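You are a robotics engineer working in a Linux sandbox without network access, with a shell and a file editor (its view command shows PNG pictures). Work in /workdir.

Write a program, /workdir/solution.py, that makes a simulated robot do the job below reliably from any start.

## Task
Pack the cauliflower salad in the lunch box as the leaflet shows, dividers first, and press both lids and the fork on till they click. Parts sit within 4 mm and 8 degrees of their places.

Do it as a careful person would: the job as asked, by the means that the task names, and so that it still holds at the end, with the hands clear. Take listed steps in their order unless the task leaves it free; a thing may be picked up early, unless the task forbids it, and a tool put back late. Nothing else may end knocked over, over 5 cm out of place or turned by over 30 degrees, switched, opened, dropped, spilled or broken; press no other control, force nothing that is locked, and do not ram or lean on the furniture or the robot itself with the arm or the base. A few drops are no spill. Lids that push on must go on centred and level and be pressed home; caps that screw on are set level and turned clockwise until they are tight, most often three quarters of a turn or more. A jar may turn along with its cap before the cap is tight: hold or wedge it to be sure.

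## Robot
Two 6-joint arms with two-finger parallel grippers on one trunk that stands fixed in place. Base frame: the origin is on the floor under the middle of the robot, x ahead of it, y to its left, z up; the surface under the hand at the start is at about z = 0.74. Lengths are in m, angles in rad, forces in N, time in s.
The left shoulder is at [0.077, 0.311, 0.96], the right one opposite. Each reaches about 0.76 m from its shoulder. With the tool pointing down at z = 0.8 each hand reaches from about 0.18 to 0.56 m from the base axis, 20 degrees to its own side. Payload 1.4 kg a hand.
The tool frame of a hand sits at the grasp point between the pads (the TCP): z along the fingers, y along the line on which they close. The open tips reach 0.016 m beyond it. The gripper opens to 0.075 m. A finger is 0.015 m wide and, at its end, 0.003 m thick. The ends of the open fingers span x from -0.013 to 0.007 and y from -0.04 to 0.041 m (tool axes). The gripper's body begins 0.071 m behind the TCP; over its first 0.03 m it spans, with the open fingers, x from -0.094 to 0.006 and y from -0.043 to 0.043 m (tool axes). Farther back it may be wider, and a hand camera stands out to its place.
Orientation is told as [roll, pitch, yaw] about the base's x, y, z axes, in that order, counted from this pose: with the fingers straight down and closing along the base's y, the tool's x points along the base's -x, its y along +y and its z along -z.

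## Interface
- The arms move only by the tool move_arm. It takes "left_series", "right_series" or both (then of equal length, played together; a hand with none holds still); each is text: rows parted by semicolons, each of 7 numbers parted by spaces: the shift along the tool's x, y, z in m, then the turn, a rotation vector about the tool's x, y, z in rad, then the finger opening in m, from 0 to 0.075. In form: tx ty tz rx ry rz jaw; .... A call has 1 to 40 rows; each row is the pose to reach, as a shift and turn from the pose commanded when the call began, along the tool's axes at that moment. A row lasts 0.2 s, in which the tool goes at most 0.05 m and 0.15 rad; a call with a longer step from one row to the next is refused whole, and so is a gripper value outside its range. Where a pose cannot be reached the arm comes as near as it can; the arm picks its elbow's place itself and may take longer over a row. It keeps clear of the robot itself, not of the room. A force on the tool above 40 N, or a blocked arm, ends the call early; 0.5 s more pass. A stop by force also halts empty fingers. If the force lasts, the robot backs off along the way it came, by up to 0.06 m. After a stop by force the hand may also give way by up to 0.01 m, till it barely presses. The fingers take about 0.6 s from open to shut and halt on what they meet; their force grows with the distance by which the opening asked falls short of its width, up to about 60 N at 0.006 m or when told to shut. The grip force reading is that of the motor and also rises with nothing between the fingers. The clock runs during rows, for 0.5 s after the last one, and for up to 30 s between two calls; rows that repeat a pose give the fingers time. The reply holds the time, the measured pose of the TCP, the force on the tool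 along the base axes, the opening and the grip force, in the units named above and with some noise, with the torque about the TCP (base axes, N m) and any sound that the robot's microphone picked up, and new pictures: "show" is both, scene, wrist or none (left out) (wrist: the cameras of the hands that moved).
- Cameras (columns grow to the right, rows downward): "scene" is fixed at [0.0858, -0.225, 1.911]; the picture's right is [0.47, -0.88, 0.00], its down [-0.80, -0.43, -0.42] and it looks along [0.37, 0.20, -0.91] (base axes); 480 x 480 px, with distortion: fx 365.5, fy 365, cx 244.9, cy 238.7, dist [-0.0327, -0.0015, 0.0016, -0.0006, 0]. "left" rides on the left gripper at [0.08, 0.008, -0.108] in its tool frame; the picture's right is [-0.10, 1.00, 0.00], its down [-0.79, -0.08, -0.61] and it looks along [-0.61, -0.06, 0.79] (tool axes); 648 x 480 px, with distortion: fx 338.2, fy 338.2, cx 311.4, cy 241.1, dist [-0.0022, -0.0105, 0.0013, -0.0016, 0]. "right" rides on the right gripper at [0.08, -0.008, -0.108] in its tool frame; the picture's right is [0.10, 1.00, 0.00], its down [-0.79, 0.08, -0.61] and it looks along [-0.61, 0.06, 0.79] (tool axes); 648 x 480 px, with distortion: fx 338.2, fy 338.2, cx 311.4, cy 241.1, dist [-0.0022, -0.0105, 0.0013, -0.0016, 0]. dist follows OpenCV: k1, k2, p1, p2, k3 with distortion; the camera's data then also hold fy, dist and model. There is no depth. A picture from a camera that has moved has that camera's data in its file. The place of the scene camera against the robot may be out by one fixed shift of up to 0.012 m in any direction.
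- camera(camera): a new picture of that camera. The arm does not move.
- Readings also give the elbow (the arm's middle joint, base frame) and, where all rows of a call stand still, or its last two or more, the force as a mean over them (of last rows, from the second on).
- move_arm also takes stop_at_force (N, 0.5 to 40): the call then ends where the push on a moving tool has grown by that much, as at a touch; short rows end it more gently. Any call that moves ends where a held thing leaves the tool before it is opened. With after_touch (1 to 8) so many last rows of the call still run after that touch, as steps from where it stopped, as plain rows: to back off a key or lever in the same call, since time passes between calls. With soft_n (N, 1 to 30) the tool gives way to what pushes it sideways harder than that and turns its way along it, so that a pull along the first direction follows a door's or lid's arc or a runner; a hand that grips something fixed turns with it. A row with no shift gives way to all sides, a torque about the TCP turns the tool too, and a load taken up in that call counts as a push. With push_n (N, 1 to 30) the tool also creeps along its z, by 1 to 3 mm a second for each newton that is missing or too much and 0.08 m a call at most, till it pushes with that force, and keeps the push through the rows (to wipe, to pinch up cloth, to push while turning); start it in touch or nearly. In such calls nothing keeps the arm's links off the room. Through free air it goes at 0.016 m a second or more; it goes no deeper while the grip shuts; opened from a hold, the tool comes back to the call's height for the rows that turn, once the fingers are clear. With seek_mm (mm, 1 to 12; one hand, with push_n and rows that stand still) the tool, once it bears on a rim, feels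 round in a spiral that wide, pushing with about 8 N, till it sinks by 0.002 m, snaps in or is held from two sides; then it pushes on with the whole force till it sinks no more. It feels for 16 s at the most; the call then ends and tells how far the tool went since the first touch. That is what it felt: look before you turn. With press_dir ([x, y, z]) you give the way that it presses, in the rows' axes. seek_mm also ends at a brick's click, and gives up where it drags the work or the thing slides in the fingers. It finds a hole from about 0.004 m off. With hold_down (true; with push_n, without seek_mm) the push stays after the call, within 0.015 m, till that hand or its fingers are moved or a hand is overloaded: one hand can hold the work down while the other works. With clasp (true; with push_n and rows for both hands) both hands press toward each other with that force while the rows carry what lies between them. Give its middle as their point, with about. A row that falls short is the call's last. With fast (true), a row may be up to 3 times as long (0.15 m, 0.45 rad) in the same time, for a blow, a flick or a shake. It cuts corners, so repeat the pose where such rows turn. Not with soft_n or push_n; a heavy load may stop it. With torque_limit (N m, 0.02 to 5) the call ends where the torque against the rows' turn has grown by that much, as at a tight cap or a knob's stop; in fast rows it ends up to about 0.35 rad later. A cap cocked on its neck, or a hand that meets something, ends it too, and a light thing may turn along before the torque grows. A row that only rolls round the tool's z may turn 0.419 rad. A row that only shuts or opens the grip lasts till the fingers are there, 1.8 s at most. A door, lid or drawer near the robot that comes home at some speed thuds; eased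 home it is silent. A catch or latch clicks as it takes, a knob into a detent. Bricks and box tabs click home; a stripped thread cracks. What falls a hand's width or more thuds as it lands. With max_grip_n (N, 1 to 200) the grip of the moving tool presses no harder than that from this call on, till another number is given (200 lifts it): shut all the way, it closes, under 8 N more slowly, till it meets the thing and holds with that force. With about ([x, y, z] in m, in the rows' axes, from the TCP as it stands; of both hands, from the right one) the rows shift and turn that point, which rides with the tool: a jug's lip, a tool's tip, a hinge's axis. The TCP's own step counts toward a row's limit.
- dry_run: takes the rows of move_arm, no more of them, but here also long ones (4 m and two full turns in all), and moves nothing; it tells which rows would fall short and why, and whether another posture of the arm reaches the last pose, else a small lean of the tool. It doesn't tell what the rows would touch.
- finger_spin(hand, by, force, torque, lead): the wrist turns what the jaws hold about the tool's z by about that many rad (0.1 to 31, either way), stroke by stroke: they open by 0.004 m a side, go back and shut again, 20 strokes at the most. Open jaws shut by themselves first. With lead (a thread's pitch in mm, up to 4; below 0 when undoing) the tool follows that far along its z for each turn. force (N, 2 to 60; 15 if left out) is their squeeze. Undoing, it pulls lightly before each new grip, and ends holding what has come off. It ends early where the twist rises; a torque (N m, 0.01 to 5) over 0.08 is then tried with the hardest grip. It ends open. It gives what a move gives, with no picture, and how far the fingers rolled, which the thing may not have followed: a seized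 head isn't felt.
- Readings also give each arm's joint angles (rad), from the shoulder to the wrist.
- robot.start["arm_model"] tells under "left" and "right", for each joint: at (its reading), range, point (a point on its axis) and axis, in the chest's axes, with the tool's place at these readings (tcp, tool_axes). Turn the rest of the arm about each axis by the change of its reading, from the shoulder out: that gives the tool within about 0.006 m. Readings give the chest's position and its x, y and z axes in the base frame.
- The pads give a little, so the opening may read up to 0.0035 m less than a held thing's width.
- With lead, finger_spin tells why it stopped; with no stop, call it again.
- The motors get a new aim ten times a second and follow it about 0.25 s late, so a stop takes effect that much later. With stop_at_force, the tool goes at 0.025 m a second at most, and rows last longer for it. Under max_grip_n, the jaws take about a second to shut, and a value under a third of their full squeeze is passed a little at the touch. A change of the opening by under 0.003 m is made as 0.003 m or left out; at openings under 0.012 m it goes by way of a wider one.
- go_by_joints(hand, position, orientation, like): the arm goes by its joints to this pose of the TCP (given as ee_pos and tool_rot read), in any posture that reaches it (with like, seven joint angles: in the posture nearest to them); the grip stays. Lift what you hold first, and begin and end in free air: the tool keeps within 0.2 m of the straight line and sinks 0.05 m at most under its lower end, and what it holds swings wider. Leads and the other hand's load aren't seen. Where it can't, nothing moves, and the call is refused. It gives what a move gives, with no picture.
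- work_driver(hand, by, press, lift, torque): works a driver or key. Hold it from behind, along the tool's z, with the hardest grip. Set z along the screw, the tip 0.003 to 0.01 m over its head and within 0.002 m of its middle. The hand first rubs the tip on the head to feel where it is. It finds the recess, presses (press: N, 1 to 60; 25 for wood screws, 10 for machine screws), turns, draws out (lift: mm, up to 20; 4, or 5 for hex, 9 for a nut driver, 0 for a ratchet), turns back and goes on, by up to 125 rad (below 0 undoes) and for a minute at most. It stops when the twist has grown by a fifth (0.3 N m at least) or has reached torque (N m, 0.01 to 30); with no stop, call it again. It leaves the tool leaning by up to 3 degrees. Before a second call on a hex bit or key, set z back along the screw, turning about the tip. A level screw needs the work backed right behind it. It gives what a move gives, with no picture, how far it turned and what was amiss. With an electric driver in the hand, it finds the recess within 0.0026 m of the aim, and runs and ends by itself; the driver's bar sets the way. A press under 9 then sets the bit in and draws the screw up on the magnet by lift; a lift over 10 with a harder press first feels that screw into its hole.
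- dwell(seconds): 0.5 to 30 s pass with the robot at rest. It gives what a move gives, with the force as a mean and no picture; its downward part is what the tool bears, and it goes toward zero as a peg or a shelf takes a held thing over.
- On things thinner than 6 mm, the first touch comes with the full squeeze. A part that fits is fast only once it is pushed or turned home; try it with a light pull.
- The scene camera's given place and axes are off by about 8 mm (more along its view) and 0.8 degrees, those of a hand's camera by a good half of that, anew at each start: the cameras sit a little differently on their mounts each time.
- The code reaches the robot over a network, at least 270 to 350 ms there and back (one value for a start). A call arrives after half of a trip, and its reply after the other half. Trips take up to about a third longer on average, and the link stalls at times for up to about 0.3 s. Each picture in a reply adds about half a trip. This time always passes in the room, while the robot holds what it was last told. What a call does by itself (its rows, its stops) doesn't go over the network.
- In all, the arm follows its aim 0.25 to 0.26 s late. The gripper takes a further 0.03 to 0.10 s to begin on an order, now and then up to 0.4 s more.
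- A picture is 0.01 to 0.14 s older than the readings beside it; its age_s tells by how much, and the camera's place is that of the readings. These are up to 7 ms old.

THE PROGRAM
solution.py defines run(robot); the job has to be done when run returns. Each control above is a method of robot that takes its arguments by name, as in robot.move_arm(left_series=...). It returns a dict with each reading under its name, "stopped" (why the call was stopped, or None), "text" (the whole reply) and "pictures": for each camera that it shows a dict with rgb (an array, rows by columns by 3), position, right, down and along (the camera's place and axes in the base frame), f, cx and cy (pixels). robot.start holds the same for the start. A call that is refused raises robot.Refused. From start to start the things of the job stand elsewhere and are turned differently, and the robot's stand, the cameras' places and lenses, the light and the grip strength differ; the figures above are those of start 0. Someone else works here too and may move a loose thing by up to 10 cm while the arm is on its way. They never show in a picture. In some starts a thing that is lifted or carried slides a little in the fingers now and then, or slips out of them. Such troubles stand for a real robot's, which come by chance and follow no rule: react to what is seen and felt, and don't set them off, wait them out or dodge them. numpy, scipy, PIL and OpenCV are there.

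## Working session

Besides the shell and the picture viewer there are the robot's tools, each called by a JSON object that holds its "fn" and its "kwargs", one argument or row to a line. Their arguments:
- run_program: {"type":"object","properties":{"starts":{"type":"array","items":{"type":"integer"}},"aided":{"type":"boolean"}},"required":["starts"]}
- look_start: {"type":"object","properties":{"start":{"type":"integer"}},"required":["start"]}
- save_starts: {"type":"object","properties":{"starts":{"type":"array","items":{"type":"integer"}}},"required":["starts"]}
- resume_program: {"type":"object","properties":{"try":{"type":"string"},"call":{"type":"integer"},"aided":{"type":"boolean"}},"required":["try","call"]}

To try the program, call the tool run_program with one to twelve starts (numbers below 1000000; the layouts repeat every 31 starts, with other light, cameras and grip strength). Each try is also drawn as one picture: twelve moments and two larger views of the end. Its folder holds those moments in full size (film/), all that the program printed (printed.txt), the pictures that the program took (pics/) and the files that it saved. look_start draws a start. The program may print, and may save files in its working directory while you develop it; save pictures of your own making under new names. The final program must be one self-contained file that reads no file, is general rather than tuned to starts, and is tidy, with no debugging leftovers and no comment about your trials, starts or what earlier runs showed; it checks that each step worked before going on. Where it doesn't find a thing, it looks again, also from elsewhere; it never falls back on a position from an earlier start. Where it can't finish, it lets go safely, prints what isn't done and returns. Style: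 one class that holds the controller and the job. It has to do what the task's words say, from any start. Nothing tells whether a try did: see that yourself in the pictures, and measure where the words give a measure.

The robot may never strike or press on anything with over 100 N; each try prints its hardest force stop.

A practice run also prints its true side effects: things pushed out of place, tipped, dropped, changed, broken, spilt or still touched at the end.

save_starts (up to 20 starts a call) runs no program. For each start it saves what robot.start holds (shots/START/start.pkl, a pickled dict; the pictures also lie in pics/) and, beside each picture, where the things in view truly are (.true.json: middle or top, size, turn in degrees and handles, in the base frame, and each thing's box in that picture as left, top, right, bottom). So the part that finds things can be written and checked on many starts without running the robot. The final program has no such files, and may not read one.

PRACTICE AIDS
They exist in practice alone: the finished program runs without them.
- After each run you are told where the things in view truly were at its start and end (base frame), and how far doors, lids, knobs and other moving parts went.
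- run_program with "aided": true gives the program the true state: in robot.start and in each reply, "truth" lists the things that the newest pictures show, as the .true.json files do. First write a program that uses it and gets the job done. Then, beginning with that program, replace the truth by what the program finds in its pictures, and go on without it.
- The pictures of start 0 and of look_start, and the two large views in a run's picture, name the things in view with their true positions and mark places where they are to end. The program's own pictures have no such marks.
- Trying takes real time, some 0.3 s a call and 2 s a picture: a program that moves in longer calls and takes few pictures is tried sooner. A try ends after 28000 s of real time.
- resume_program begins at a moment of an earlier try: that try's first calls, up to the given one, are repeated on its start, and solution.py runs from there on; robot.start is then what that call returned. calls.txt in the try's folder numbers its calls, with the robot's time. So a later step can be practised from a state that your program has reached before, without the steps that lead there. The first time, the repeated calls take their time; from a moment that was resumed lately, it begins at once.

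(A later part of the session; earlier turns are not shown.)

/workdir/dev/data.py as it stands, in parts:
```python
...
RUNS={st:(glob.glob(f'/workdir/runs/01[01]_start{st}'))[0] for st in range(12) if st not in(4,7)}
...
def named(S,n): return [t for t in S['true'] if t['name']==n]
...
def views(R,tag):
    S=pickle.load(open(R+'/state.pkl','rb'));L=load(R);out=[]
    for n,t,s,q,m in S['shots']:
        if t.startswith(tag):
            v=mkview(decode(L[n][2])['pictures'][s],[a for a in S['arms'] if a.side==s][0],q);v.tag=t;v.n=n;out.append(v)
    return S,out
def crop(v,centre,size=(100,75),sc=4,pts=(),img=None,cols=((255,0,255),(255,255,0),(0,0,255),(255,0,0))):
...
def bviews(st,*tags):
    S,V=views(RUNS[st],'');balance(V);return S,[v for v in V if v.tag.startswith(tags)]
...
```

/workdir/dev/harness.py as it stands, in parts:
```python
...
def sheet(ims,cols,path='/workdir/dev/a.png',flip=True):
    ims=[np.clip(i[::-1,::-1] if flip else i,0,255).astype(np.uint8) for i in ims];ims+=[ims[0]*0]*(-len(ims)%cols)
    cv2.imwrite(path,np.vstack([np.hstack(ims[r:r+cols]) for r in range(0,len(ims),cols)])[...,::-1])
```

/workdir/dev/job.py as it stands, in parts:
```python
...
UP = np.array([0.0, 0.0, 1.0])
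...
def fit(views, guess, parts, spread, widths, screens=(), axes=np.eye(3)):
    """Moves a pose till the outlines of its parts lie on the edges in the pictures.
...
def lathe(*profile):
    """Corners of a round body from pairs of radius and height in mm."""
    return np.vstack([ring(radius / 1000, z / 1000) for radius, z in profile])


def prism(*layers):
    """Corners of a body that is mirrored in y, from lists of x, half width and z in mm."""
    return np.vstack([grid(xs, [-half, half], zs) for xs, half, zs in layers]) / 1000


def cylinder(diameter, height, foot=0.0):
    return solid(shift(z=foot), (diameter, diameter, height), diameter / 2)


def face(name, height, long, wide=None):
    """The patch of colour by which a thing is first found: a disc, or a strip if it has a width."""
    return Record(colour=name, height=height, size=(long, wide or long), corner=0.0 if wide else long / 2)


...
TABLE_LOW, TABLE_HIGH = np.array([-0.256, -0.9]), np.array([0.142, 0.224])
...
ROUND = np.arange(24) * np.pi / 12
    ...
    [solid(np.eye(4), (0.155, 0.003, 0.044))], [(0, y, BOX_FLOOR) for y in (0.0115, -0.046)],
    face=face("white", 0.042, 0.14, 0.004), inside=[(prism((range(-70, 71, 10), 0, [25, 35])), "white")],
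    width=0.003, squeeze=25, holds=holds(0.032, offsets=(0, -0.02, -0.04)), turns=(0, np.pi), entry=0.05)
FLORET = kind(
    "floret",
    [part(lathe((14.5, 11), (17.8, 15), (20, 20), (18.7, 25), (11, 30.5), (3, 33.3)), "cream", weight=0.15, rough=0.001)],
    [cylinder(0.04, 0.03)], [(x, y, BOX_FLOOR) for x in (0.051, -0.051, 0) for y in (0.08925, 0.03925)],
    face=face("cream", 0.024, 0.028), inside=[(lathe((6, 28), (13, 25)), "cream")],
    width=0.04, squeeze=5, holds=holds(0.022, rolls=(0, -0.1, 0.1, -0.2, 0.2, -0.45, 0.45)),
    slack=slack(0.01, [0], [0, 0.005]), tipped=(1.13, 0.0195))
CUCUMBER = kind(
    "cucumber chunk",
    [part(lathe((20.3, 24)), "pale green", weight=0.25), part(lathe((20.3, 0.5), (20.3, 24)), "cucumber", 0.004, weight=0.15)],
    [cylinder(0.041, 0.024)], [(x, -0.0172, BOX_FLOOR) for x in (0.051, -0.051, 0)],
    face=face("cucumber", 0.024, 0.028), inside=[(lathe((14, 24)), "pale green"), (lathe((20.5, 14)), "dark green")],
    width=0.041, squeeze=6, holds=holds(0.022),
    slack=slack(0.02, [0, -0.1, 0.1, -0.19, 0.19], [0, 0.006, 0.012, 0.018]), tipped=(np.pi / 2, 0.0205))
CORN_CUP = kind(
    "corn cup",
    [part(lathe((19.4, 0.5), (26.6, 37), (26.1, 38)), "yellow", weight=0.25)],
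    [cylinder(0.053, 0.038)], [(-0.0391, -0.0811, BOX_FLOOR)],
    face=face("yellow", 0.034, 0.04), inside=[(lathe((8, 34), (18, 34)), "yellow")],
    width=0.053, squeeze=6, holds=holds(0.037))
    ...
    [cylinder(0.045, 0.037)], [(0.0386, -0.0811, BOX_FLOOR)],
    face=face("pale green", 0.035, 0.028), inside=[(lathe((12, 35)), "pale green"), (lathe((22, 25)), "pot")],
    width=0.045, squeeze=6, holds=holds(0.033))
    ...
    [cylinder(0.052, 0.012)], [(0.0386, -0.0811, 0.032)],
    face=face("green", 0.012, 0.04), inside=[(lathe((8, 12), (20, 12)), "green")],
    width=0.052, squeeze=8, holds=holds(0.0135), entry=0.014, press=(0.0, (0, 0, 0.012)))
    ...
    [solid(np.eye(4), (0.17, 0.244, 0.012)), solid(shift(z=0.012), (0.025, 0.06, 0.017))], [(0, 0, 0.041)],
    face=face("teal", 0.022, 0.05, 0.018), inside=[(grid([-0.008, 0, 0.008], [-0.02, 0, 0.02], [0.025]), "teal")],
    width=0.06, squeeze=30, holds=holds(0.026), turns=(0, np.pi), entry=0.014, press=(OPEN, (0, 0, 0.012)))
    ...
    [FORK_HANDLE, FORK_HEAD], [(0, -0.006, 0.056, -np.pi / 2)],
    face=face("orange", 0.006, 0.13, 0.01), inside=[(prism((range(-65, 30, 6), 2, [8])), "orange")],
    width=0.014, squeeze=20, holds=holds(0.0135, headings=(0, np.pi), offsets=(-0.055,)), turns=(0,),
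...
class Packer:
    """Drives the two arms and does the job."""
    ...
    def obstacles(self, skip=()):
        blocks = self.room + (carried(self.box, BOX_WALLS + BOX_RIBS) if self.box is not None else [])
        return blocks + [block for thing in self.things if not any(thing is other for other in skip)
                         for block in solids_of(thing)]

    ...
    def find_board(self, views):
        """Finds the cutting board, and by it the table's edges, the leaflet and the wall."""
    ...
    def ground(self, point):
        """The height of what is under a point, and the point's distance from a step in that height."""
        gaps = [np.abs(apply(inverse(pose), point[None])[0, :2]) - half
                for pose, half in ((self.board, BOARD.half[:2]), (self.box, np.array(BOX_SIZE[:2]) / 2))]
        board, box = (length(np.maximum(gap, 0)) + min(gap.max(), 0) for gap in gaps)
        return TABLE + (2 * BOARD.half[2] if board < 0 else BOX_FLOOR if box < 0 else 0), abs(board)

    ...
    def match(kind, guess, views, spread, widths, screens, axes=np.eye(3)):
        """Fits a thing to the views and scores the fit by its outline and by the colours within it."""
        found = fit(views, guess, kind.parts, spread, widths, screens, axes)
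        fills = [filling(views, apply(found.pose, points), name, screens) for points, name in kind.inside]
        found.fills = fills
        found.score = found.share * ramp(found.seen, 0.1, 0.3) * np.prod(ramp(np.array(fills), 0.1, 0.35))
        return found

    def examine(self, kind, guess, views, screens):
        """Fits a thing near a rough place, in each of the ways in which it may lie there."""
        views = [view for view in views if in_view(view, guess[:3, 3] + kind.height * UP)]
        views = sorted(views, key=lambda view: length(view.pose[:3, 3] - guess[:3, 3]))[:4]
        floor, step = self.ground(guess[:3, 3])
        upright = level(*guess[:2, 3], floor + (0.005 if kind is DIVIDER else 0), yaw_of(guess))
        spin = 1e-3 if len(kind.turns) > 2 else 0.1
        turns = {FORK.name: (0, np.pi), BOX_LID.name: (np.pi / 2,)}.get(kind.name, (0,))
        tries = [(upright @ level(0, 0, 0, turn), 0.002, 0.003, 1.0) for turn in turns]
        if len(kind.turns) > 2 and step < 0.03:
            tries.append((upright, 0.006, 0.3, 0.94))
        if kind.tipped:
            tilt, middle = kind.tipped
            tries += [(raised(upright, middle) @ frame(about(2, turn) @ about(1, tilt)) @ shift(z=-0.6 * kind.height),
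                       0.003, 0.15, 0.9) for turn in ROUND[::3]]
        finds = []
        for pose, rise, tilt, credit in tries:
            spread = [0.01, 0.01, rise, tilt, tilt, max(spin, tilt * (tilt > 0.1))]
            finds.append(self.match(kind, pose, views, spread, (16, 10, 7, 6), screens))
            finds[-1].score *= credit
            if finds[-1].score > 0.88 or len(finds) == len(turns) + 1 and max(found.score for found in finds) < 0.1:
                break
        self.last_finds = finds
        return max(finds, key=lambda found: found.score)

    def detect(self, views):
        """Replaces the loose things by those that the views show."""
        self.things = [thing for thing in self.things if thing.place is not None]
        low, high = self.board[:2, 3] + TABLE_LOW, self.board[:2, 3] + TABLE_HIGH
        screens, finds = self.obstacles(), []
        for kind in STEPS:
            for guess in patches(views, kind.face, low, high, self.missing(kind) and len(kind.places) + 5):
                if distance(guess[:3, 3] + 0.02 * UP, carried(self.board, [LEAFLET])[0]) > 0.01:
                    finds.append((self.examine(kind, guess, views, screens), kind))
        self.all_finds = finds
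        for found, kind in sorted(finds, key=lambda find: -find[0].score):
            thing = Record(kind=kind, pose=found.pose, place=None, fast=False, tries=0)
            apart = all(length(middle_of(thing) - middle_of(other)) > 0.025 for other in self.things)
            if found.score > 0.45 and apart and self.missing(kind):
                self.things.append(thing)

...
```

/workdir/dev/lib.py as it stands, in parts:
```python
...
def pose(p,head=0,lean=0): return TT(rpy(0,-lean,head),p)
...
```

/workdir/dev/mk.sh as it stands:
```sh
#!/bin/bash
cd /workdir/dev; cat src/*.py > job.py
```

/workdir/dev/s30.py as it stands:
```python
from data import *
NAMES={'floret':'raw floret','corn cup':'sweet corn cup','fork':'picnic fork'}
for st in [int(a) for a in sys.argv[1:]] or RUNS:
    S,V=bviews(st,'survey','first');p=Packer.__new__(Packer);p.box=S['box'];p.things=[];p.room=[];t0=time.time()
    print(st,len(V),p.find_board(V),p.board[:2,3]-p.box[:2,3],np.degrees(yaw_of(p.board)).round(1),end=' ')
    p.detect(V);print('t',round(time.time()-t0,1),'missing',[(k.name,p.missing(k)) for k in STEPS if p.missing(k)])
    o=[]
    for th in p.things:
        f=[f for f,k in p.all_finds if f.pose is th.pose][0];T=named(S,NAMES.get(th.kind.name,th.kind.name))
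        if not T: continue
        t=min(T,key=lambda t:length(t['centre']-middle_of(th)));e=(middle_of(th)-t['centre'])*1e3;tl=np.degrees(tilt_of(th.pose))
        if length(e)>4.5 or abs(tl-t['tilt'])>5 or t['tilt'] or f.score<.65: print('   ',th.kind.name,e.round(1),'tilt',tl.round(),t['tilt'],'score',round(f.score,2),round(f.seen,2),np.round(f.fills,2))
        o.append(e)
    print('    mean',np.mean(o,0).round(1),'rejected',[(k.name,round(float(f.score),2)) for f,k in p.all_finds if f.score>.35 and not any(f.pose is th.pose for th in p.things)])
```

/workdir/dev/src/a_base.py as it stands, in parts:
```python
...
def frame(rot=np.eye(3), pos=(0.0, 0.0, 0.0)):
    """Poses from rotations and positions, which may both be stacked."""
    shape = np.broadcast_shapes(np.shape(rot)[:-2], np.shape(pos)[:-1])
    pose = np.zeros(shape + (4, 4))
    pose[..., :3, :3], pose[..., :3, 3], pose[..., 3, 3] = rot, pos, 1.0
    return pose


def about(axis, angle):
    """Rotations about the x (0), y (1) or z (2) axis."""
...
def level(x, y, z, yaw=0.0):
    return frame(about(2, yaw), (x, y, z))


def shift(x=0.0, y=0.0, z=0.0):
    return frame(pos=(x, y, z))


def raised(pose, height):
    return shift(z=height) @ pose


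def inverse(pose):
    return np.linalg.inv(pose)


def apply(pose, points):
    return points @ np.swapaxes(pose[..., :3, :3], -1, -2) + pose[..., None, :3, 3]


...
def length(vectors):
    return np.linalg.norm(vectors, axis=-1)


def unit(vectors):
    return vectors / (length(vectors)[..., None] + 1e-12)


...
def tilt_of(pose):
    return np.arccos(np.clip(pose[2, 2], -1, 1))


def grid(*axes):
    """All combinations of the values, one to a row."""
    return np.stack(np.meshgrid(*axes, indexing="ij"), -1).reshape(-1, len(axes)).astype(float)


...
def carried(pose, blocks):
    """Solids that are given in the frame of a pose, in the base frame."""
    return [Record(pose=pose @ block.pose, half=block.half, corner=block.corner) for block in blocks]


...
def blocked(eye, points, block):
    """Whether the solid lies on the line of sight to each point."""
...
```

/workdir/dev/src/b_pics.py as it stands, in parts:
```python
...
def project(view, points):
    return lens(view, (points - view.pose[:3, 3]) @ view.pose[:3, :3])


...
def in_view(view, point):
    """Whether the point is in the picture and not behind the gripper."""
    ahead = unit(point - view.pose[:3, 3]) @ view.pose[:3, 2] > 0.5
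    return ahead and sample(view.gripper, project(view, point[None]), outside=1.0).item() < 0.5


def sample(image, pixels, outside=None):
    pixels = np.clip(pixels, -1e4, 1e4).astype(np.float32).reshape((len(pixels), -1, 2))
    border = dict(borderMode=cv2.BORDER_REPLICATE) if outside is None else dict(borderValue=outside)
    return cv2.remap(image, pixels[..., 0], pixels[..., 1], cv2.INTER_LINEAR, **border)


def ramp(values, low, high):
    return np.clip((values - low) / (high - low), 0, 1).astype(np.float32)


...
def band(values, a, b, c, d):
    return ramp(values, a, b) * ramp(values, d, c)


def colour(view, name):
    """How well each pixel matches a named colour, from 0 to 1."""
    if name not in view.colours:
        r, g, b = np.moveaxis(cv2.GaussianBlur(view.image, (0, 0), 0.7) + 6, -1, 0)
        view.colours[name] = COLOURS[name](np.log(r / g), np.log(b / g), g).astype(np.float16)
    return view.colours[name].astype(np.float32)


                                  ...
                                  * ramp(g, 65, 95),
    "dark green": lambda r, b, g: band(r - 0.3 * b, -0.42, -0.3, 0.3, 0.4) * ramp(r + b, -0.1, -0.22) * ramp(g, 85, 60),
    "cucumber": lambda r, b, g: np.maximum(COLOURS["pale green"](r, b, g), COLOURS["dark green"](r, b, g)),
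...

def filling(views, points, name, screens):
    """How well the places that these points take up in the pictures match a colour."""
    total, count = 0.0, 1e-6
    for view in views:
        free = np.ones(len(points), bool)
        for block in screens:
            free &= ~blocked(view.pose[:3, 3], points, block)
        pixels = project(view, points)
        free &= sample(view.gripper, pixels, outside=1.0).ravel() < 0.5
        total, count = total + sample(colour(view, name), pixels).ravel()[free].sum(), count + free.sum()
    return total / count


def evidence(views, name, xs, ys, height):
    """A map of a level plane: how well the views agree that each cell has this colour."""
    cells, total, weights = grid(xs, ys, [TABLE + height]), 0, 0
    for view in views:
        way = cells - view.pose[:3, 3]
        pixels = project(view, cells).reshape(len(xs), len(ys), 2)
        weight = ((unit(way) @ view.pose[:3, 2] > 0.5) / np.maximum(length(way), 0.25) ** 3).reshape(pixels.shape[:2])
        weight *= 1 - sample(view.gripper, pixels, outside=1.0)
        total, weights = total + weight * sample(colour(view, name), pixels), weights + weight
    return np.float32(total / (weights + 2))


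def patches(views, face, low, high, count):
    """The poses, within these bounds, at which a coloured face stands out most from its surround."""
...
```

```bash
cd /workdir && cat > dev/s34.py <<'E'
from data import *
NAMES={'floret':'raw floret','corn cup':'sweet corn cup','fork':'picnic fork'}
ims=[]
kind=CUCUMBER
for st in [int(a) for a in sys.argv[1:]] or RUNS:
    S,V=bviews(st,'survey','first');p=Packer.__new__(Packer);p.box=S['box'];p.things=[];p.room=[]
    p.find_board(V);scr=p.obstacles()
    low, high = p.board[:2, 3] + TABLE_LOW, p.board[:2, 3] + TABLE_HIGH
    G=patches(V,kind.face,low,high,8)
    for g in G:
        t=min(S['true'],key=lambda t:length(t['centre'][:2]-g[:2,3]));d=length(t['centre'][:2]-g[:2,3])
        f=p.examine(kind,g,V,scr)
        if d<.03: print(st,t['name'],t['tilt'],round(d*1e3),'score',round(float(f.score),2),'share',round(f.share,2),'seen',round(f.seen,2),np.round(f.fills,2),'tilt',round(np.degrees(tilt_of(f.pose))))
        if d<.03 and ((t['name']=='cucumber chunk')!=(f.score>.6)):
            v=min([v for v in V if in_view(v,f.pose[:3,3])],key=lambda v:length(v.pose[:3,3]-g[:3,3]))
            P=apply(f.pose,kind.inside[1][0])
            ims+=[crop(v,f.pose[:3,3]+.012*UP,(100,75),3,[P]),crop(v,f.pose[:3,3]+.012*UP,(100,75),3,img=colour(v,'dark green')*255)]
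sheet(ims,6)
E
OMP_NUM_THREADS=1 python dev/s34.py 1 2 6 8 9 10
```

```text
1 cucumber chunk 0 1 score 0.8 share 0.8 seen 0.94 [0.79 0.48] tilt 0
1 cucumber chunk 0 8 score 0.03 share 0.51 seen 0.98 [0.26 0.12] tilt 0
1 cucumber chunk 0 7 score 0.8 share 0.8 seen 0.88 [0.56 0.38] tilt 0
1 dressing pot 0 3 score 0.0 share 0.44 seen 0.76 [0.6 0. ] tilt 0
1 raw floret 0 20 score 0.0 share 0.16 seen 0.96 [0.1 0. ] tilt 0
1 cucumber chunk 0 23 score 0.07 share 0.23 seen 0.96 [0.5  0.19] tilt 89
2 cucumber chunk 0 4 score 0.36 share 0.9 seen 0.78 [1.  0.2] tilt 0
2 dressing pot 0 6 score 0.0 share 0.41 seen 1.0 [0.79 0.  ] tilt 0
2 cucumber chunk 0 13 score 0.85 share 0.95 seen 1.0 [1.   0.32] tilt 0
2 cucumber chunk 0 9 score 0.95 share 0.95 seen 0.7 [0.98 0.37] tilt 0
2 cucumber chunk 0 18 score 0.87 share 0.95 seen 1.0 [1.   0.33] tilt 0
2 cucumber chunk 0 21 score 0.8 share 0.93 seen 0.7 [0.85 0.32] tilt 0
6 dressing pot 0 4 score 0.0 share 0.36 seen 1.0 [0.79 0.  ] tilt 0
6 cucumber chunk 0 9 score 0.29 share 0.92 seen 0.88 [1.   0.18] tilt 0
6 cucumber chunk 0 7 score 0.96 share 0.96 seen 1.0 [1.   0.49] tilt 0
6 cucumber chunk 9 8 score 0.89 share 0.95 seen 0.61 [0.99 0.55] tilt 10
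6 cucumber chunk 9 22 score 0.84 share 0.89 seen 0.61 [0.97 0.52] tilt 11
6 cucumber chunk 0 22 score 0.29 share 0.92 seen 0.89 [1.   0.18] tilt 0
8 cucumber chunk 0 4 score 0.92 share 0.92 seen 0.85 [1.   0.36] tilt 0
8 dressing pot 0 9 score 0.0 share 0.61 seen 0.98 [0.88 0.  ] tilt 0
8 cucumber chunk 0 8 score 0.99 share 0.99 seen 1.0 [1.   0.48] tilt 0
8 cucumber chunk 0 9 score 0.25 share 0.91 seen 0.8 [1.   0.17] tilt 0
8 cucumber chunk 0 21 score 0.29 share 0.56 seen 0.69 [0.49 0.24] tilt 85
9 dressing pot 0 7 score 0.0 share 0.47 seen 0.97 [0.85 0.  ] tilt 0
9 cucumber chunk 0 6 score 0.98 share 0.98 seen 1.0 [1.   0.45] tilt 0
9 cucumber chunk 0 7 score 0.19 share 0.62 seen 0.65 [1.   0.18] tilt 0
9 cucumber chunk 0 1 score 0.59 share 0.71 seen 0.95 [1.   0.31] tilt 0
9 cucumber chunk 0 24 score 0.47 share 0.68 seen 0.55 [1.   0.27] tilt 0
9 cucumber chunk 0 29 score 0.04 share 0.13 seen 1.0 [0.25 0.22] tilt 0
10 dressing pot 0 3 score 0.0 share 0.42 seen 0.97 [0.97 0.  ] tilt 0
10 cucumber chunk 0 5 score 0.98 share 0.98 seen 1.0 [0.98 0.36] tilt 0
10 cucumber chunk 0 5 score 0.99 share 0.99 seen 0.98 [1.   0.52] tilt 0
10 cucumber chunk 0 11 score 0.81 share 0.93 seen 0.87 [1.   0.32] tilt 0
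10 cucumber chunk 0 19 score 0.79 share 0.92 seen 0.87 [1.   0.32] tilt 0
10 raw floret 0 17 score 0.0 share 0.12 seen 1.0 [0.11 0.  ] tilt 0
```

View /workdir/dev/a.png

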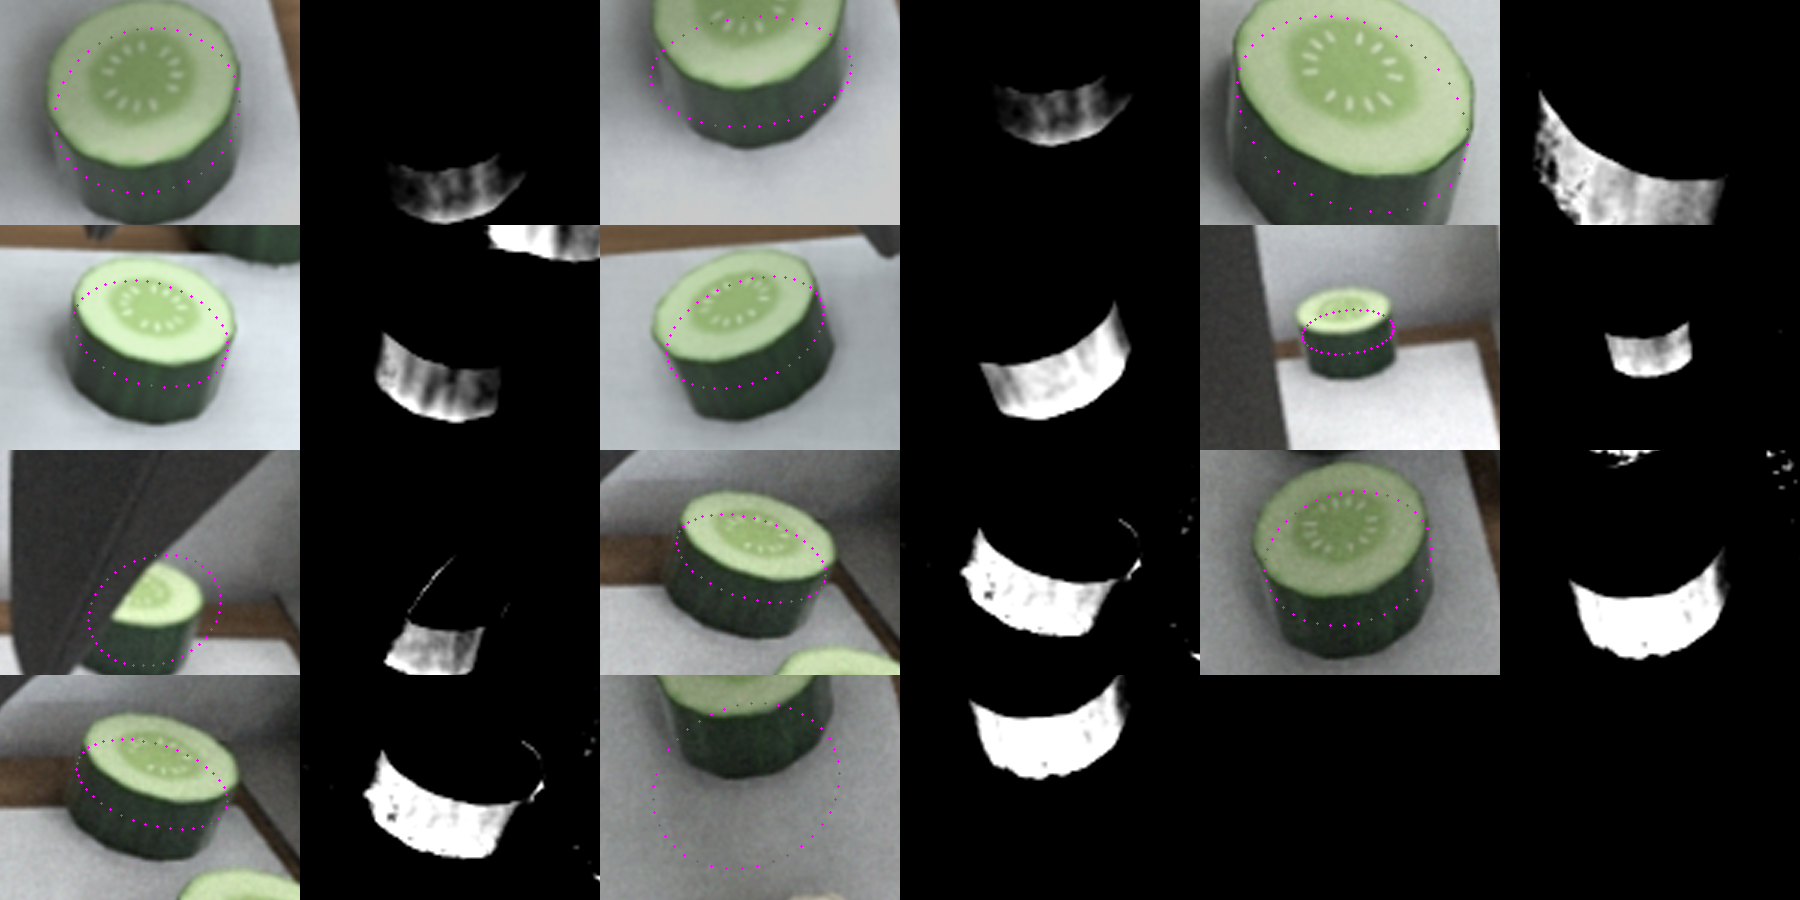

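```bash
cd /workdir && cat > dev/s35.py <<'E'
from data import *
ims=[]
for st,tip in((2,1),(10,1),(1,0),(3,0)):
    S,V=bviews(st,'survey','first','hover','cal')
    T=[t for t in named(S,'raw floret') if (t['tilt']>30)==tip]
    for t in T[:2-tip]:
        c=np.array(t['centre'])
        W=sorted([v for v in V if in_view(v,c)],key=lambda v:length(v.pose[:3,3]-c))[:8 if tip else 4]
        for v in W:
            d=length(v.pose[:3,3]-c);im=crop(v,c,(int(24/d),int(24/d)),3);ims.append(cv2.resize(im,(200,200)))
        ims+=[ims[0]*0]*(-len(ims)%4)
sheet(ims,8)
E
OMP_NUM_THREADS=1 python dev/s35.py
```

```text
(no output)
```

View /workdir/dev/a.png

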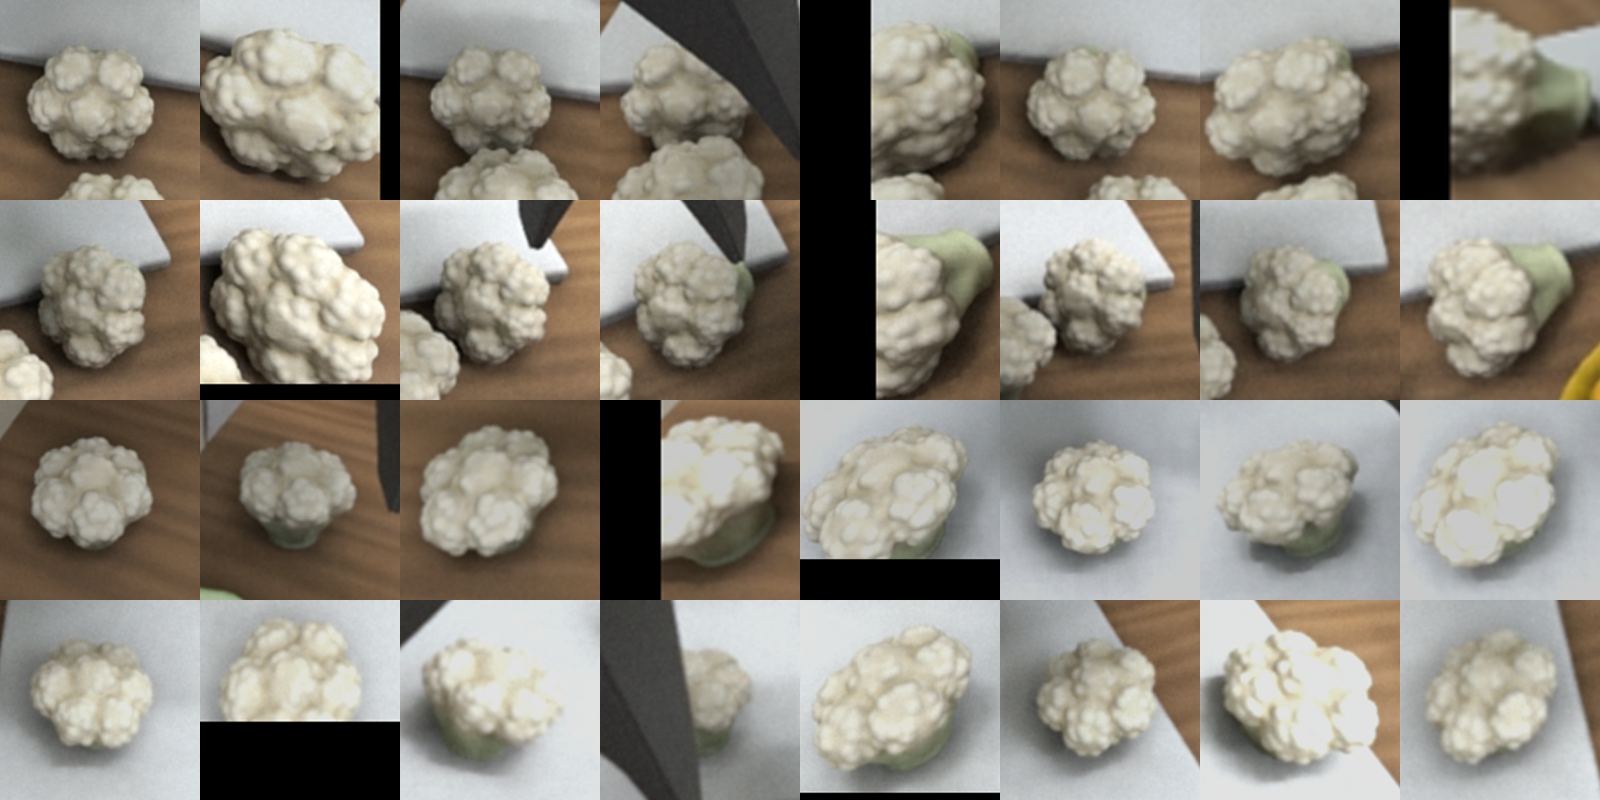

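```bash
cd /workdir/dev && cat > ed.py <<'E'
def sub(path,old,new,count=1):
    s=open(path).read();assert s.count(old)>=1,(path,old);open(path,'w').write(s.replace(old,new,count))
def between(path,a,b,new):
    s=open(path).read();i=s.index(a);j=s.index(b,i+1) if b else len(s);open(path,'w').write(s[:i]+new+s[j:])
A,B,C,D,F,G,H=['/workdir/dev/src/'+n+'.py' for n in('a_base','b_pics','c_things','d_ctrl','e_find','f_plan','g_job')]
E
python - <<'E'
from ed import *
between(B,'def filling(','def evidence(','''def spot(points, name, poor=0.1, good=0.5, behind=()):
    """Points within a thing, the colour that they show, and what share of it is poor or good."""
    return Record(points=points, colour=name, poor=poor, good=good, behind=behind)


def filling(views, pose, area, screens):
    """How well the pictures show the colour of a spot, from 0 to 1."""
    points = apply(pose, area.points)
    count = len(points) / 8
    total = count * area.good / 2
    for view in views:
        pixels = project(view, points)
        free = sample(view.gripper, pixels, outside=1.0).ravel() < 0.5
        for block in list(screens) + carried(pose, area.behind):
            free &= ~blocked(view.pose[:3, 3], points, block)
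        total, count = total + sample(colour(view, area.colour), pixels).ravel()[free].sum(), count + free.sum()
    return float(ramp(total / count, area.poor, area.good))


''')
sub(B,'''    "dark green"''','''    "stalk": lambda r, b, g: band(r - 0.15 * b, -0.3, -0.2, -0.02, 0.02) * band(b, -0.62, -0.52, -0.19, -0.12),
    "dark green"''')
sub(C,'''[(prism((range(-70, 71, 10), 0, [25, 35])), "white")]''','''[spot(prism((range(-70, 71, 10), 0, [25, 35])), "white")]''')
sub(C,'''face=face("cream", 0.024, 0.028), inside=[(lathe((6, 28), (13, 25)), "cream")],''','''face=face("cream", 0.024, 0.028),
    inside=[spot(lathe((6, 24), (12, 22)), "cream"),
            spot(lathe((6, 3), (7, 7)), "stalk", -0.4, 0.6, behind=[cylinder(0.042, 0.014, foot=0.013)])],''')
sub(C,'''face=face("cucumber", 0.024, 0.028), inside=[(lathe((14, 24)), "pale green"), (lathe((20.5, 14)), "dark green")],''','''face=face("cucumber", 0.024, 0.028),
    inside=[spot(lathe((14, 24)), "pale green", 0.05, 0.3), spot(lathe((20, 10)), "dark green", 0.02, 0.09)],''')
sub(C,'[(lathe((8, 34), (18, 34)), "yellow")]','[spot(lathe((8, 34), (18, 34)), "yellow")]')
sub(C,'[(lathe((12, 35)), "pale green"), (lathe((22, 25)), "pot")]','[spot(lathe((12, 35)), "pale green", 0.05, 0.3), spot(lathe((22, 25)), "pot")]')
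sub(C,'[(lathe((8, 12), (20, 12)), "green")]','[spot(lathe((8, 12), (20, 12)), "green")]')
sub(C,'[(grid([-0.008, 0, 0.008], [-0.02, 0, 0.02], [0.025]), "teal")]','[spot(grid([-0.008, 0, 0.008], [-0.02, 0, 0.02], [0.025]), "teal")]')
sub(C,'[(prism((range(-65, 30, 6), 2, [8])), "orange")]','[spot(prism((range(-65, 30, 6), 2, [8])), "orange")]')
between(F,'        found = fit(views, guess, kind.parts','    def examine','''        found = fit(views[:4], guess, kind.parts, spread, widths, screens, axes)
        fills = [filling(views, found.pose, area, screens) for area in kind.inside]
        found.fills = fills
        found.score = found.share * float(ramp(found.seen, 0.1, 0.3)) * np.prod(fills)
        return found

''')
sub(F,"guess[:3, 3]))[:4]","guess[:3, 3]))")
sub(F,"found.score > 0.45 and","found.score > 0.35 and")
E
./mk.sh; cd ..;  (OMP_NUM_THREADS=1 python dev/s30.py 0 1 2 3 5 > /tmp/a &  OMP_NUM_THREADS=1 python dev/s30.py 6 8 9 10 11 >/tmp/b; wait); cat /tmp/a /tmp/b
```

```text
0 9 True [0.054  0.3699] -0.1 t 11.1 missing []
    cucumber chunk [-3.7 -2.7  1.6] tilt 0.0 0 score 0.96 1.0 [1. 1.]
    cucumber chunk [ 1.5 -2.2  0.7] tilt 22.0 22 score 0.58 1.0 [1. 1.]
    floret [-1.6 -1.5  0.6] tilt 0.0 0 score 0.57 1.0 [1.  0.7]
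    corn cup [ 1.7 -1.7  1.5] tilt 0.0 0 score 0.54 0.87 [1.]
    floret [-0.4 -1.8  0.2] tilt 0.0 0 score 0.52 0.89 [1.  0.7]
    floret [ 2.6 -1.5  0.5] tilt 0.0 0 score 0.46 1.0 [1.  0.7]
    floret [3.4 0.5 2.2] tilt 64.0 0 score 0.43 0.91 [1.  0.7]
    floret [4.2 1.3 1.6] tilt 64.0 0 score 0.37 0.88 [1.  0.7]
    mean [ 0.7 -1.5  0.8] rejected [('divider', 0.36), ('cucumber chunk', 0.85), ('cucumber chunk', 0.47), ('dressing pot', 0.37)]
1 9 True [0.0573 0.321 ] 0.1 t 12.3 missing []
    floret [ 2.3  1.9 -0.2] tilt 0.0 0 score 0.64 0.84 [1.   0.92]
    floret [-0.9  0.3 -0.4] tilt 0.0 0 score 0.53 0.91 [1. 1.]
    cucumber chunk [ 1.3  1.1 -1.5] tilt 0.0 0 score 0.51 0.98 [1. 1.]
    floret [ 0.8  2.2 -1. ] tilt 0.0 0 score 0.48 0.89 [1.   0.85]
    floret [3.1 1.5 0. ] tilt 0.0 0 score 0.4 0.82 [1.   0.46]
    floret [4.4 4.9 0.1] tilt 67.0 0 score 0.39 1.0 [1.  0.7]
    mean [ 1.3  0.6 -0.3] rejected [('divider', 0.47), ('floret', 0.38)]
2 9 True [0.0476 0.3356] -0.2 t 7.6 missing [('floret', 2)]
    cucumber chunk [10.8  2.4 -6.4] tilt 0.0 0 score 0.95 0.7 [1. 1.]
    floret [ 1.2  2.3 -0.6] tilt 0.0 0 score 0.6 1.0 [1.  0.7]
    floret [ 1.8  2.3 -0.8] tilt 0.0 0 score 0.57 0.81 [1.  0.7]
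    floret [-1.1  2.4 -2.9] tilt 2.0 63 score 0.52 1.0 [1.  0.7]
    floret [ 2.4  2.  -0.3] tilt 0.0 0 score 0.41 0.84 [1.  0.5]
    mean [ 1.4  1.5 -0.9] rejected [('cucumber chunk', 0.95), ('cucumber chunk', 0.93)]
3 9 True [0.0612 0.3653] -0.2 t 9.4 missing []
    dressing pot lid [ 3.4  1.4 -3.4] tilt 0.0 0 score 0.99 0.84 [1.]
    lunch box lid [ 0.2 -5.4 -0.9] tilt 0.0 0 score 0.81 0.81 [1.]
    floret [ 2.4 -0.5  0.3] tilt 0.0 0 score 0.64 1.0 [1.  0.7]
    floret [ 2.7  1.5 -0.6] tilt 0.0 0 score 0.59 0.83 [1. 1.]
    floret [ 0.8  1.2 -0.9] tilt 0.0 0 score 0.47 1.0 [1.   0.85]
    floret [ 1.5  0.5 -1.1] tilt 0.0 0 score 0.42 0.97 [1.  0.7]
    floret [ 5.1  1.9 -1.4] tilt 69.0 0 score 0.36 0.93 [1.  0.7]
    mean [ 1.6  0.1 -0.7] rejected [('divider', 0.4), ('divider', 0.38), ('floret', 0.61), ('cucumber chunk', 0.47), ('fork', 0.39)]
5 9 True [0.0556 0.3703] -0.2 t 8.3 missing []
    lunch box lid [-0.5 -4.9  0. ] tilt 0.0 0 score 0.91 0.67 [1.]
    floret [ 1.3 -1.7 -0.5] tilt 0.0 0 score 0.61 0.9 [1.  0.7]
    floret [ 1.8 -0.2 -0.2] tilt 0.0 0 score 0.6 0.53 [1.  0.7]
    floret [1.1 0.9 0.8] tilt 65.0 0 score 0.38 1.0 [1.  0.7]
    mean [ 0.9 -0.4 -0.1] rejected [('divider', 0.53), ('fork', 0.45)]
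6 9 True [0.0464 0.3367] -0.0 t 9.4 missing []
    cucumber chunk [ 2.5 -0.7 -3. ] tilt 10.0 9 score 0.89 0.61 [1. 1.]
    floret [-0.7 -0.5  0. ] tilt 0.0 0 score 0.53 1.0 [1.   0.63]
    floret [ 1.1  0.5 -0.7] tilt 0.0 0 score 0.45 0.99 [1.   0.73]
    floret [0.1 0.1 0.3] tilt 0.0 0 score 0.45 0.86 [1.   0.53]
    floret [3.  2.5 0.1] tilt 66.0 0 score 0.42 1.0 [1.  0.7]
    mean [ 0.6 -0.5 -0.5] rejected [('divider', 0.74), ('cucumber chunk', 0.84), ('cucumber chunk', 0.92)]
8 9 True [0.0935 0.3539] 0.2 t 8.3 missing []
    floret [ 0.8  0.2 -0.8] tilt 0.0 0 score 0.61 1.0 [1.  0.7]
    floret [ 1.2 -1.  -0.4] tilt 0.0 0 score 0.48 0.99 [1.   0.52]
    floret [0.7 3.5 0.2] tilt 66.0 0 score 0.43 0.85 [1.  0.7]
    floret [ 1.9  0.8 -0.5] tilt 0.0 0 score 0.43 1.0 [1.   0.51]
    mean [ 0.8 -0.2 -0.6] rejected [('divider', 0.52), ('cucumber chunk', 0.9), ('fork', 0.37)]
9 9 True [0.0551 0.3323] -0.0 t 9.8 missing []
    cucumber chunk [-4.9  2.2 -0.2] tilt 0.0 0 score 0.68 0.55 [1. 1.]
    floret [ 0.9 -1.   0.2] tilt 0.0 0 score 0.58 0.86 [1.  0.7]
    floret [ 1.8 -1.6 -0.9] tilt 0.0 0 score 0.52 0.95 [1.  0.7]
    floret [ 0.4 -0.4 -0.7] tilt 0.0 0 score 0.51 0.95 [1.  0.7]
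    floret [1.  1.4 0.9] tilt 65.0 0 score 0.42 0.96 [1.  0.7]
    floret [ 1.5  0.8 -0.6] tilt 67.0 0 score 0.39 1.0 [1.  0.7]
    mean [ 0.2 -0.7 -0.2] rejected [('divider', 0.49), ('cucumber chunk', 0.62), ('fork', 0.4)]
10 9 True [0.0591 0.3263] 0.1 t 9.9 missing []
    floret [0.4 1.2 1.2] tilt 67.0 66 score 0.59 1.0 [1.   0.99]
    floret [ 0.9  1.  -0.1] tilt 0.0 0 score 0.43 0.88 [1.  0.5]
    floret [0.9 0.6 0.1] tilt 0.0 0 score 0.43 1.0 [1.   0.52]
    mean [ 1.  -0.  -0.4] rejected [('divider', 0.72), ('cucumber chunk', 0.92), ('dressing pot', 0.45), ('fork', 0.4)]
11 9 True [0.065 0.332] -0.1 t 9.8 missing []
    floret [ 1.3  0.2 -0.2] tilt 0.0 0 score 0.64 0.99 [1.  0.7]
    floret [2.  2.1 0.1] tilt 0.0 0 score 0.6 0.95 [1.  0.7]
    floret [1.9 0.5 0.2] tilt 0.0 0 score 0.52 0.91 [1.  0.6]
    floret [ 1.9  2.7 -0.1] tilt 0.0 0 score 0.52 1.0 [1.  0.7]
    floret [ 5.8  3.1 -0.2] tilt 67.0 0 score 0.48 1.0 [1.  0.7]
    mean [ 1.6  0.8 -0.7] rejected [('cucumber chunk', 0.71), ('cucumber chunk', 0.87), ('dressing pot', 0.36), ('fork', 0.4)]
```

```bash
cd /workdir && cat > dev/s36.py <<'E'
from data import *
STALK=lathe((7,2),(7.5,5),(9,8))
def ev(V,pose):
    P=apply(pose,STALK);tot=cnt=0
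    for v in V:
        eye=(apply(inverse(pose),v.pose[None,:3,3])[0]-(0,0,.021))/(.0195,.0195,.0115);q=(STALK-(0,0,.021))/(.0195,.0195,.0115)
        d=unit(eye-q);t=-(q*d).sum(1);free=(t<0)|(length(q+t[:,None]*d)>1)
        px=project(v,P);free&=sample(v.gripper,px,outside=1.).ravel()<.5
        w=1
        tot+=w*sample(colour(v,'stalk'),px).ravel()[free].sum();cnt+=w*free.sum()
    return tot/len(P),cnt/len(P)
for st in [int(a) for a in sys.argv[1:]] or RUNS:
    S,V=bviews(st,'survey','first');p=Packer.__new__(Packer);p.box=S['box'];p.things=[];p.room=[];p.find_board(V)
    for t in named(S,'raw floret'):
        c=np.array(t['centre']);W=sorted([v for v in V if in_view(v,c)],key=lambda v:length(v.pose[:3,3]-c))
        f=fit(W[:4],level(*c[:2],p.ground(c)[0]),FLORET.parts,[.01,.01,.002,.003,.003,.001],(16,10,7,6),p.obstacles())
        u=ev(W,f.pose);R=[ev(W,raised(f.pose,.019)@frame(about(2,a)@about(1,1.1))@shift(z=-.021)) for a in ROUND]
        b=max(R,key=lambda r:r[0]-.3*r[1])
        print(st,t['tilt'],len(W),'share %.2f up %.2f/%.2f  tip %.2f/%.2f   margin %.2f'%(f.share,*u,*b,u[0]-.3*u[1]-b[0]+.3*b[1]))
E
OMP_NUM_THREADS=1 python dev/s36.py
```

```text
0 0 6 share 0.78 up 0.08/1.26  tip 0.01/0.16   margin -0.26
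0 0 3 share 0.62 up 0.04/0.56  tip 0.00/0.00   margin -0.13
0 0 3 share 0.65 up 0.00/0.08  tip 0.00/0.51   margin 0.13
0 0 3 share 0.60 up 0.02/0.75  tip 0.00/0.00   margin -0.21
0 0 6 share 0.67 up 0.95/1.91  tip 0.00/0.00   margin 0.38
0 0 4 share 0.82 up 0.00/0.33  tip 0.00/0.46   margin 0.04
1 0 4 share 0.72 up 0.01/1.57  tip 0.00/0.00   margin -0.46
1 0 6 share 0.57 up 0.67/1.59  tip 0.00/0.23   margin 0.26
1 0 3 share 0.77 up 0.67/1.32  tip 0.00/0.00   margin 0.28
1 0 1 share 1.00 up 0.00/0.00  tip 0.00/0.00   margin 0.00
1 0 6 share 0.87 up 0.07/2.67  tip 0.00/0.00   margin -0.73
1 0 5 share 0.58 up 1.65/2.69  tip 1.61/5.00   margin 0.73
2 0 4 share 0.86 up 0.10/2.07  tip 0.00/0.00   margin -0.52
2 0 5 share 0.61 up 0.02/3.44  tip 0.00/0.00   margin -1.01
2 0 2 share 0.86 up 0.00/0.00  tip 0.00/0.11   margin 0.03
2 63 3 share 0.67 up 0.00/0.72  tip 0.15/0.31   margin -0.28
2 0 5 share 0.70 up 0.11/2.37  tip 0.00/0.00   margin -0.60
2 0 3 share 0.77 up 0.00/0.57  tip 0.00/0.83   margin 0.08
3 0 5 share 0.60 up 0.82/1.68  tip 0.00/0.03   margin 0.32
3 0 6 share 0.61 up 0.39/1.48  tip 0.00/0.26   margin 0.03
3 0 5 share 0.72 up 1.30/2.38  tip 0.00/0.00   margin 0.58
3 0 4 share 0.51 up 0.39/1.83  tip 0.00/0.00   margin -0.16
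3 0 5 share 0.54 up 0.54/1.30  tip 0.00/0.00   margin 0.15
3 0 5 share 0.90 up 0.00/1.30  tip 0.00/0.00   margin -0.39
5 0 1 share 0.90 up 0.00/0.00  tip 0.00/0.00   margin 0.00
5 0 6 share 0.87 up 0.00/1.55  tip 0.00/0.23   margin -0.39
5 0 4 share 0.75 up 0.04/2.30  tip 0.00/0.00   margin -0.65
5 0 6 share 0.75 up 2.01/2.98  tip 2.19/5.83   margin 0.69
5 0 6 share 0.73 up 1.09/1.53  tip 0.00/0.00   margin 0.63
5 0 4 share 0.76 up 0.85/1.86  tip 0.00/0.00   margin 0.29
6 0 4 share 0.95 up 0.00/1.02  tip 0.00/0.00   margin -0.31
6 0 5 share 0.76 up 1.25/2.16  tip 0.00/0.00   margin 0.60
6 0 5 share 0.60 up 1.22/2.58  tip 0.00/0.00   margin 0.45
6 0 4 share 0.84 up 0.00/0.57  tip 0.00/1.15   margin 0.17
6 0 4 share 0.71 up 0.02/1.91  tip 0.00/0.00   margin -0.55
6 0 4 share 0.85 up 0.00/0.40  tip 0.00/0.52   margin 0.04
6 0 4 share 0.00 up 0.00/0.97  tip 0.00/0.00   margin -0.29
8 0 5 share 0.75 up 1.07/2.00  tip 0.00/0.00   margin 0.47
8 0 4 share 0.78 up 0.90/1.69  tip 0.00/0.00   margin 0.40
8 0 3 share 0.84 up 0.04/1.99  tip 0.00/0.00   margin -0.56
8 0 2 share 0.88 up 0.00/0.00  tip 0.00/0.08   margin 0.02
8 0 4 share 0.90 up 0.01/1.32  tip 0.00/0.00   margin -0.38
8 0 4 share 0.71 up 0.02/1.68  tip 0.00/0.00   margin -0.49
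9 0 3 share 0.83 up 0.00/0.38  tip 0.00/0.78   margin 0.12
9 0 5 share 0.75 up 0.15/2.12  tip 0.00/0.00   margin -0.49
9 0 4 share 0.85 up 0.05/2.66  tip 0.00/0.00   margin -0.75
9 0 6 share 0.64 up 0.38/1.07  tip 0.00/0.56   margin 0.22
9 0 1 share 0.93 up 0.00/0.00  tip 0.00/0.10   margin 0.03
9 0 3 share 0.72 up 0.46/0.89  tip 0.00/0.00   margin 0.19
10 0 5 share 0.82 up 0.00/1.07  tip 0.00/0.54   margin -0.16
10 66 5 share 0.56 up 0.04/1.04  tip 1.31/3.05   margin -0.67
10 0 4 share 0.79 up 1.16/1.88  tip 1.30/4.00   margin 0.50
10 0 5 share 0.75 up 1.21/1.80  tip 1.29/3.88   margin 0.55
10 0 5 share 0.84 up 0.87/1.39  tip 0.00/0.00   margin 0.45
10 0 6 share 0.87 up 0.22/3.56  tip 0.00/0.00   margin -0.85
11 0 3 share 0.75 up 0.02/0.42  tip 0.00/0.18   margin -0.05
11 0 3 share 0.85 up 0.00/0.68  tip 0.00/0.00   margin -0.20
11 0 3 share 0.92 up 0.00/1.03  tip 0.00/0.00   margin -0.31
11 0 4 share 0.82 up 0.42/0.99  tip 0.00/0.29   margin 0.21
11 0 4 share 0.91 up 0.00/0.40  tip 0.00/0.78   margin 0.11
11 0 7 share 0.82 up 0.01/2.75  tip 0.00/0.88   margin -0.55
11 63 2 share 0.38 up 0.00/0.80  tip 0.00/0.00   margin -0.24
```

```bash
cd /workdir && cat > dev/s37.py <<'E'
from data import *
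STALK=lathe((6,3),(6,6))
im=np.full((700,1400,3),255,np.uint8);ims=[]
def put(v,P,col,k):
    px=project(v,P);ok=sample(v.gripper,px,outside=1.).ravel()<.5
    r,g,b=(sample(cv2.GaussianBlur(v.image,(0,0),1),px)[ok,0]+6).T
    for x,y,z in zip(np.log(r/g),np.log(b/g),g):
        cv2.circle(im,(int(300+x*700),int(100-y*700)),1,col,-1);cv2.circle(im,(int(1000+x*700),int(700-z*3)),1,col,-1)
for st in RUNS:
    S,V=bviews(st,'survey','first');p=Packer.__new__(Packer);p.box=S['box'];p.things=[];p.room=[];p.find_board(V)
    for t in named(S,'raw floret'):
        if t['tilt']: continue
        c=np.array(t['centre']);W=sorted([v for v in V if in_view(v,c)],key=lambda v:length(v.pose[:3,3]-c))
        for v in W[:4]:
            f=fit([v],level(*c[:2],p.ground(c)[0]),FLORET.parts,[.01,.01,.0005,.003,.003,.001],(10,7,6),p.obstacles())
            if f.share<.6 or f.seen<.9: continue
            eye=(apply(inverse(f.pose),v.pose[None,:3,3])[0]-(0,0,.021))/(.022,.022,.013);q=(STALK-(0,0,.021))/(.022,.022,.013)
            d=unit(eye-q);tt=-(q*d).sum(1);free=length(q+tt[:,None]*d)>1
            wood=c[2]<.761
            if free.any(): put(v,apply(f.pose,STALK[free][::2]),(0,170,0) if wood else (0,200,255),0)
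            put(v,apply(f.pose,lathe((12,24))[::8]),(200,0,200),0)
            if wood:
                put(v,apply(f.pose,lathe((24,0))[::4]),(200,100,0),0)
                if free.sum()>40 and len(ims)<14: ims.append(crop(v,c,(50,50),4)*1.5)
for x in np.arange(-.4,.6,.1): im[::4,int(300+x*700)]=0;im[::4,int(1000+x*700)%1400]=0
for y in np.arange(-.8,.11,.1): im[int(100-y*700),:700:4]=0
im[:,300]=0;im[100,:700]=0;im[:,1000]=0
ims=[np.clip(i[::-1,::-1],0,255).astype(np.uint8) for i in ims]
cv2.imwrite('dev/a.png',np.vstack([im,np.hstack(ims[:7]),np.hstack(ims[7:14])])[...,::-1])
E
OMP_NUM_THREADS=1 python dev/s37.py
```

```text
Traceback (most recent call last):
  File "/workdir/dev/s37.py", line 29, in <module>
    cv2.imwrite('dev/a.png',np.vstack([im,np.hstack(ims[:7]),np.hstack(ims[7:14])])[...,::-1])
                                                             ~~~~~~~~~^^^^^^^^^^^
ValueError: need at least one array to concatenate
```

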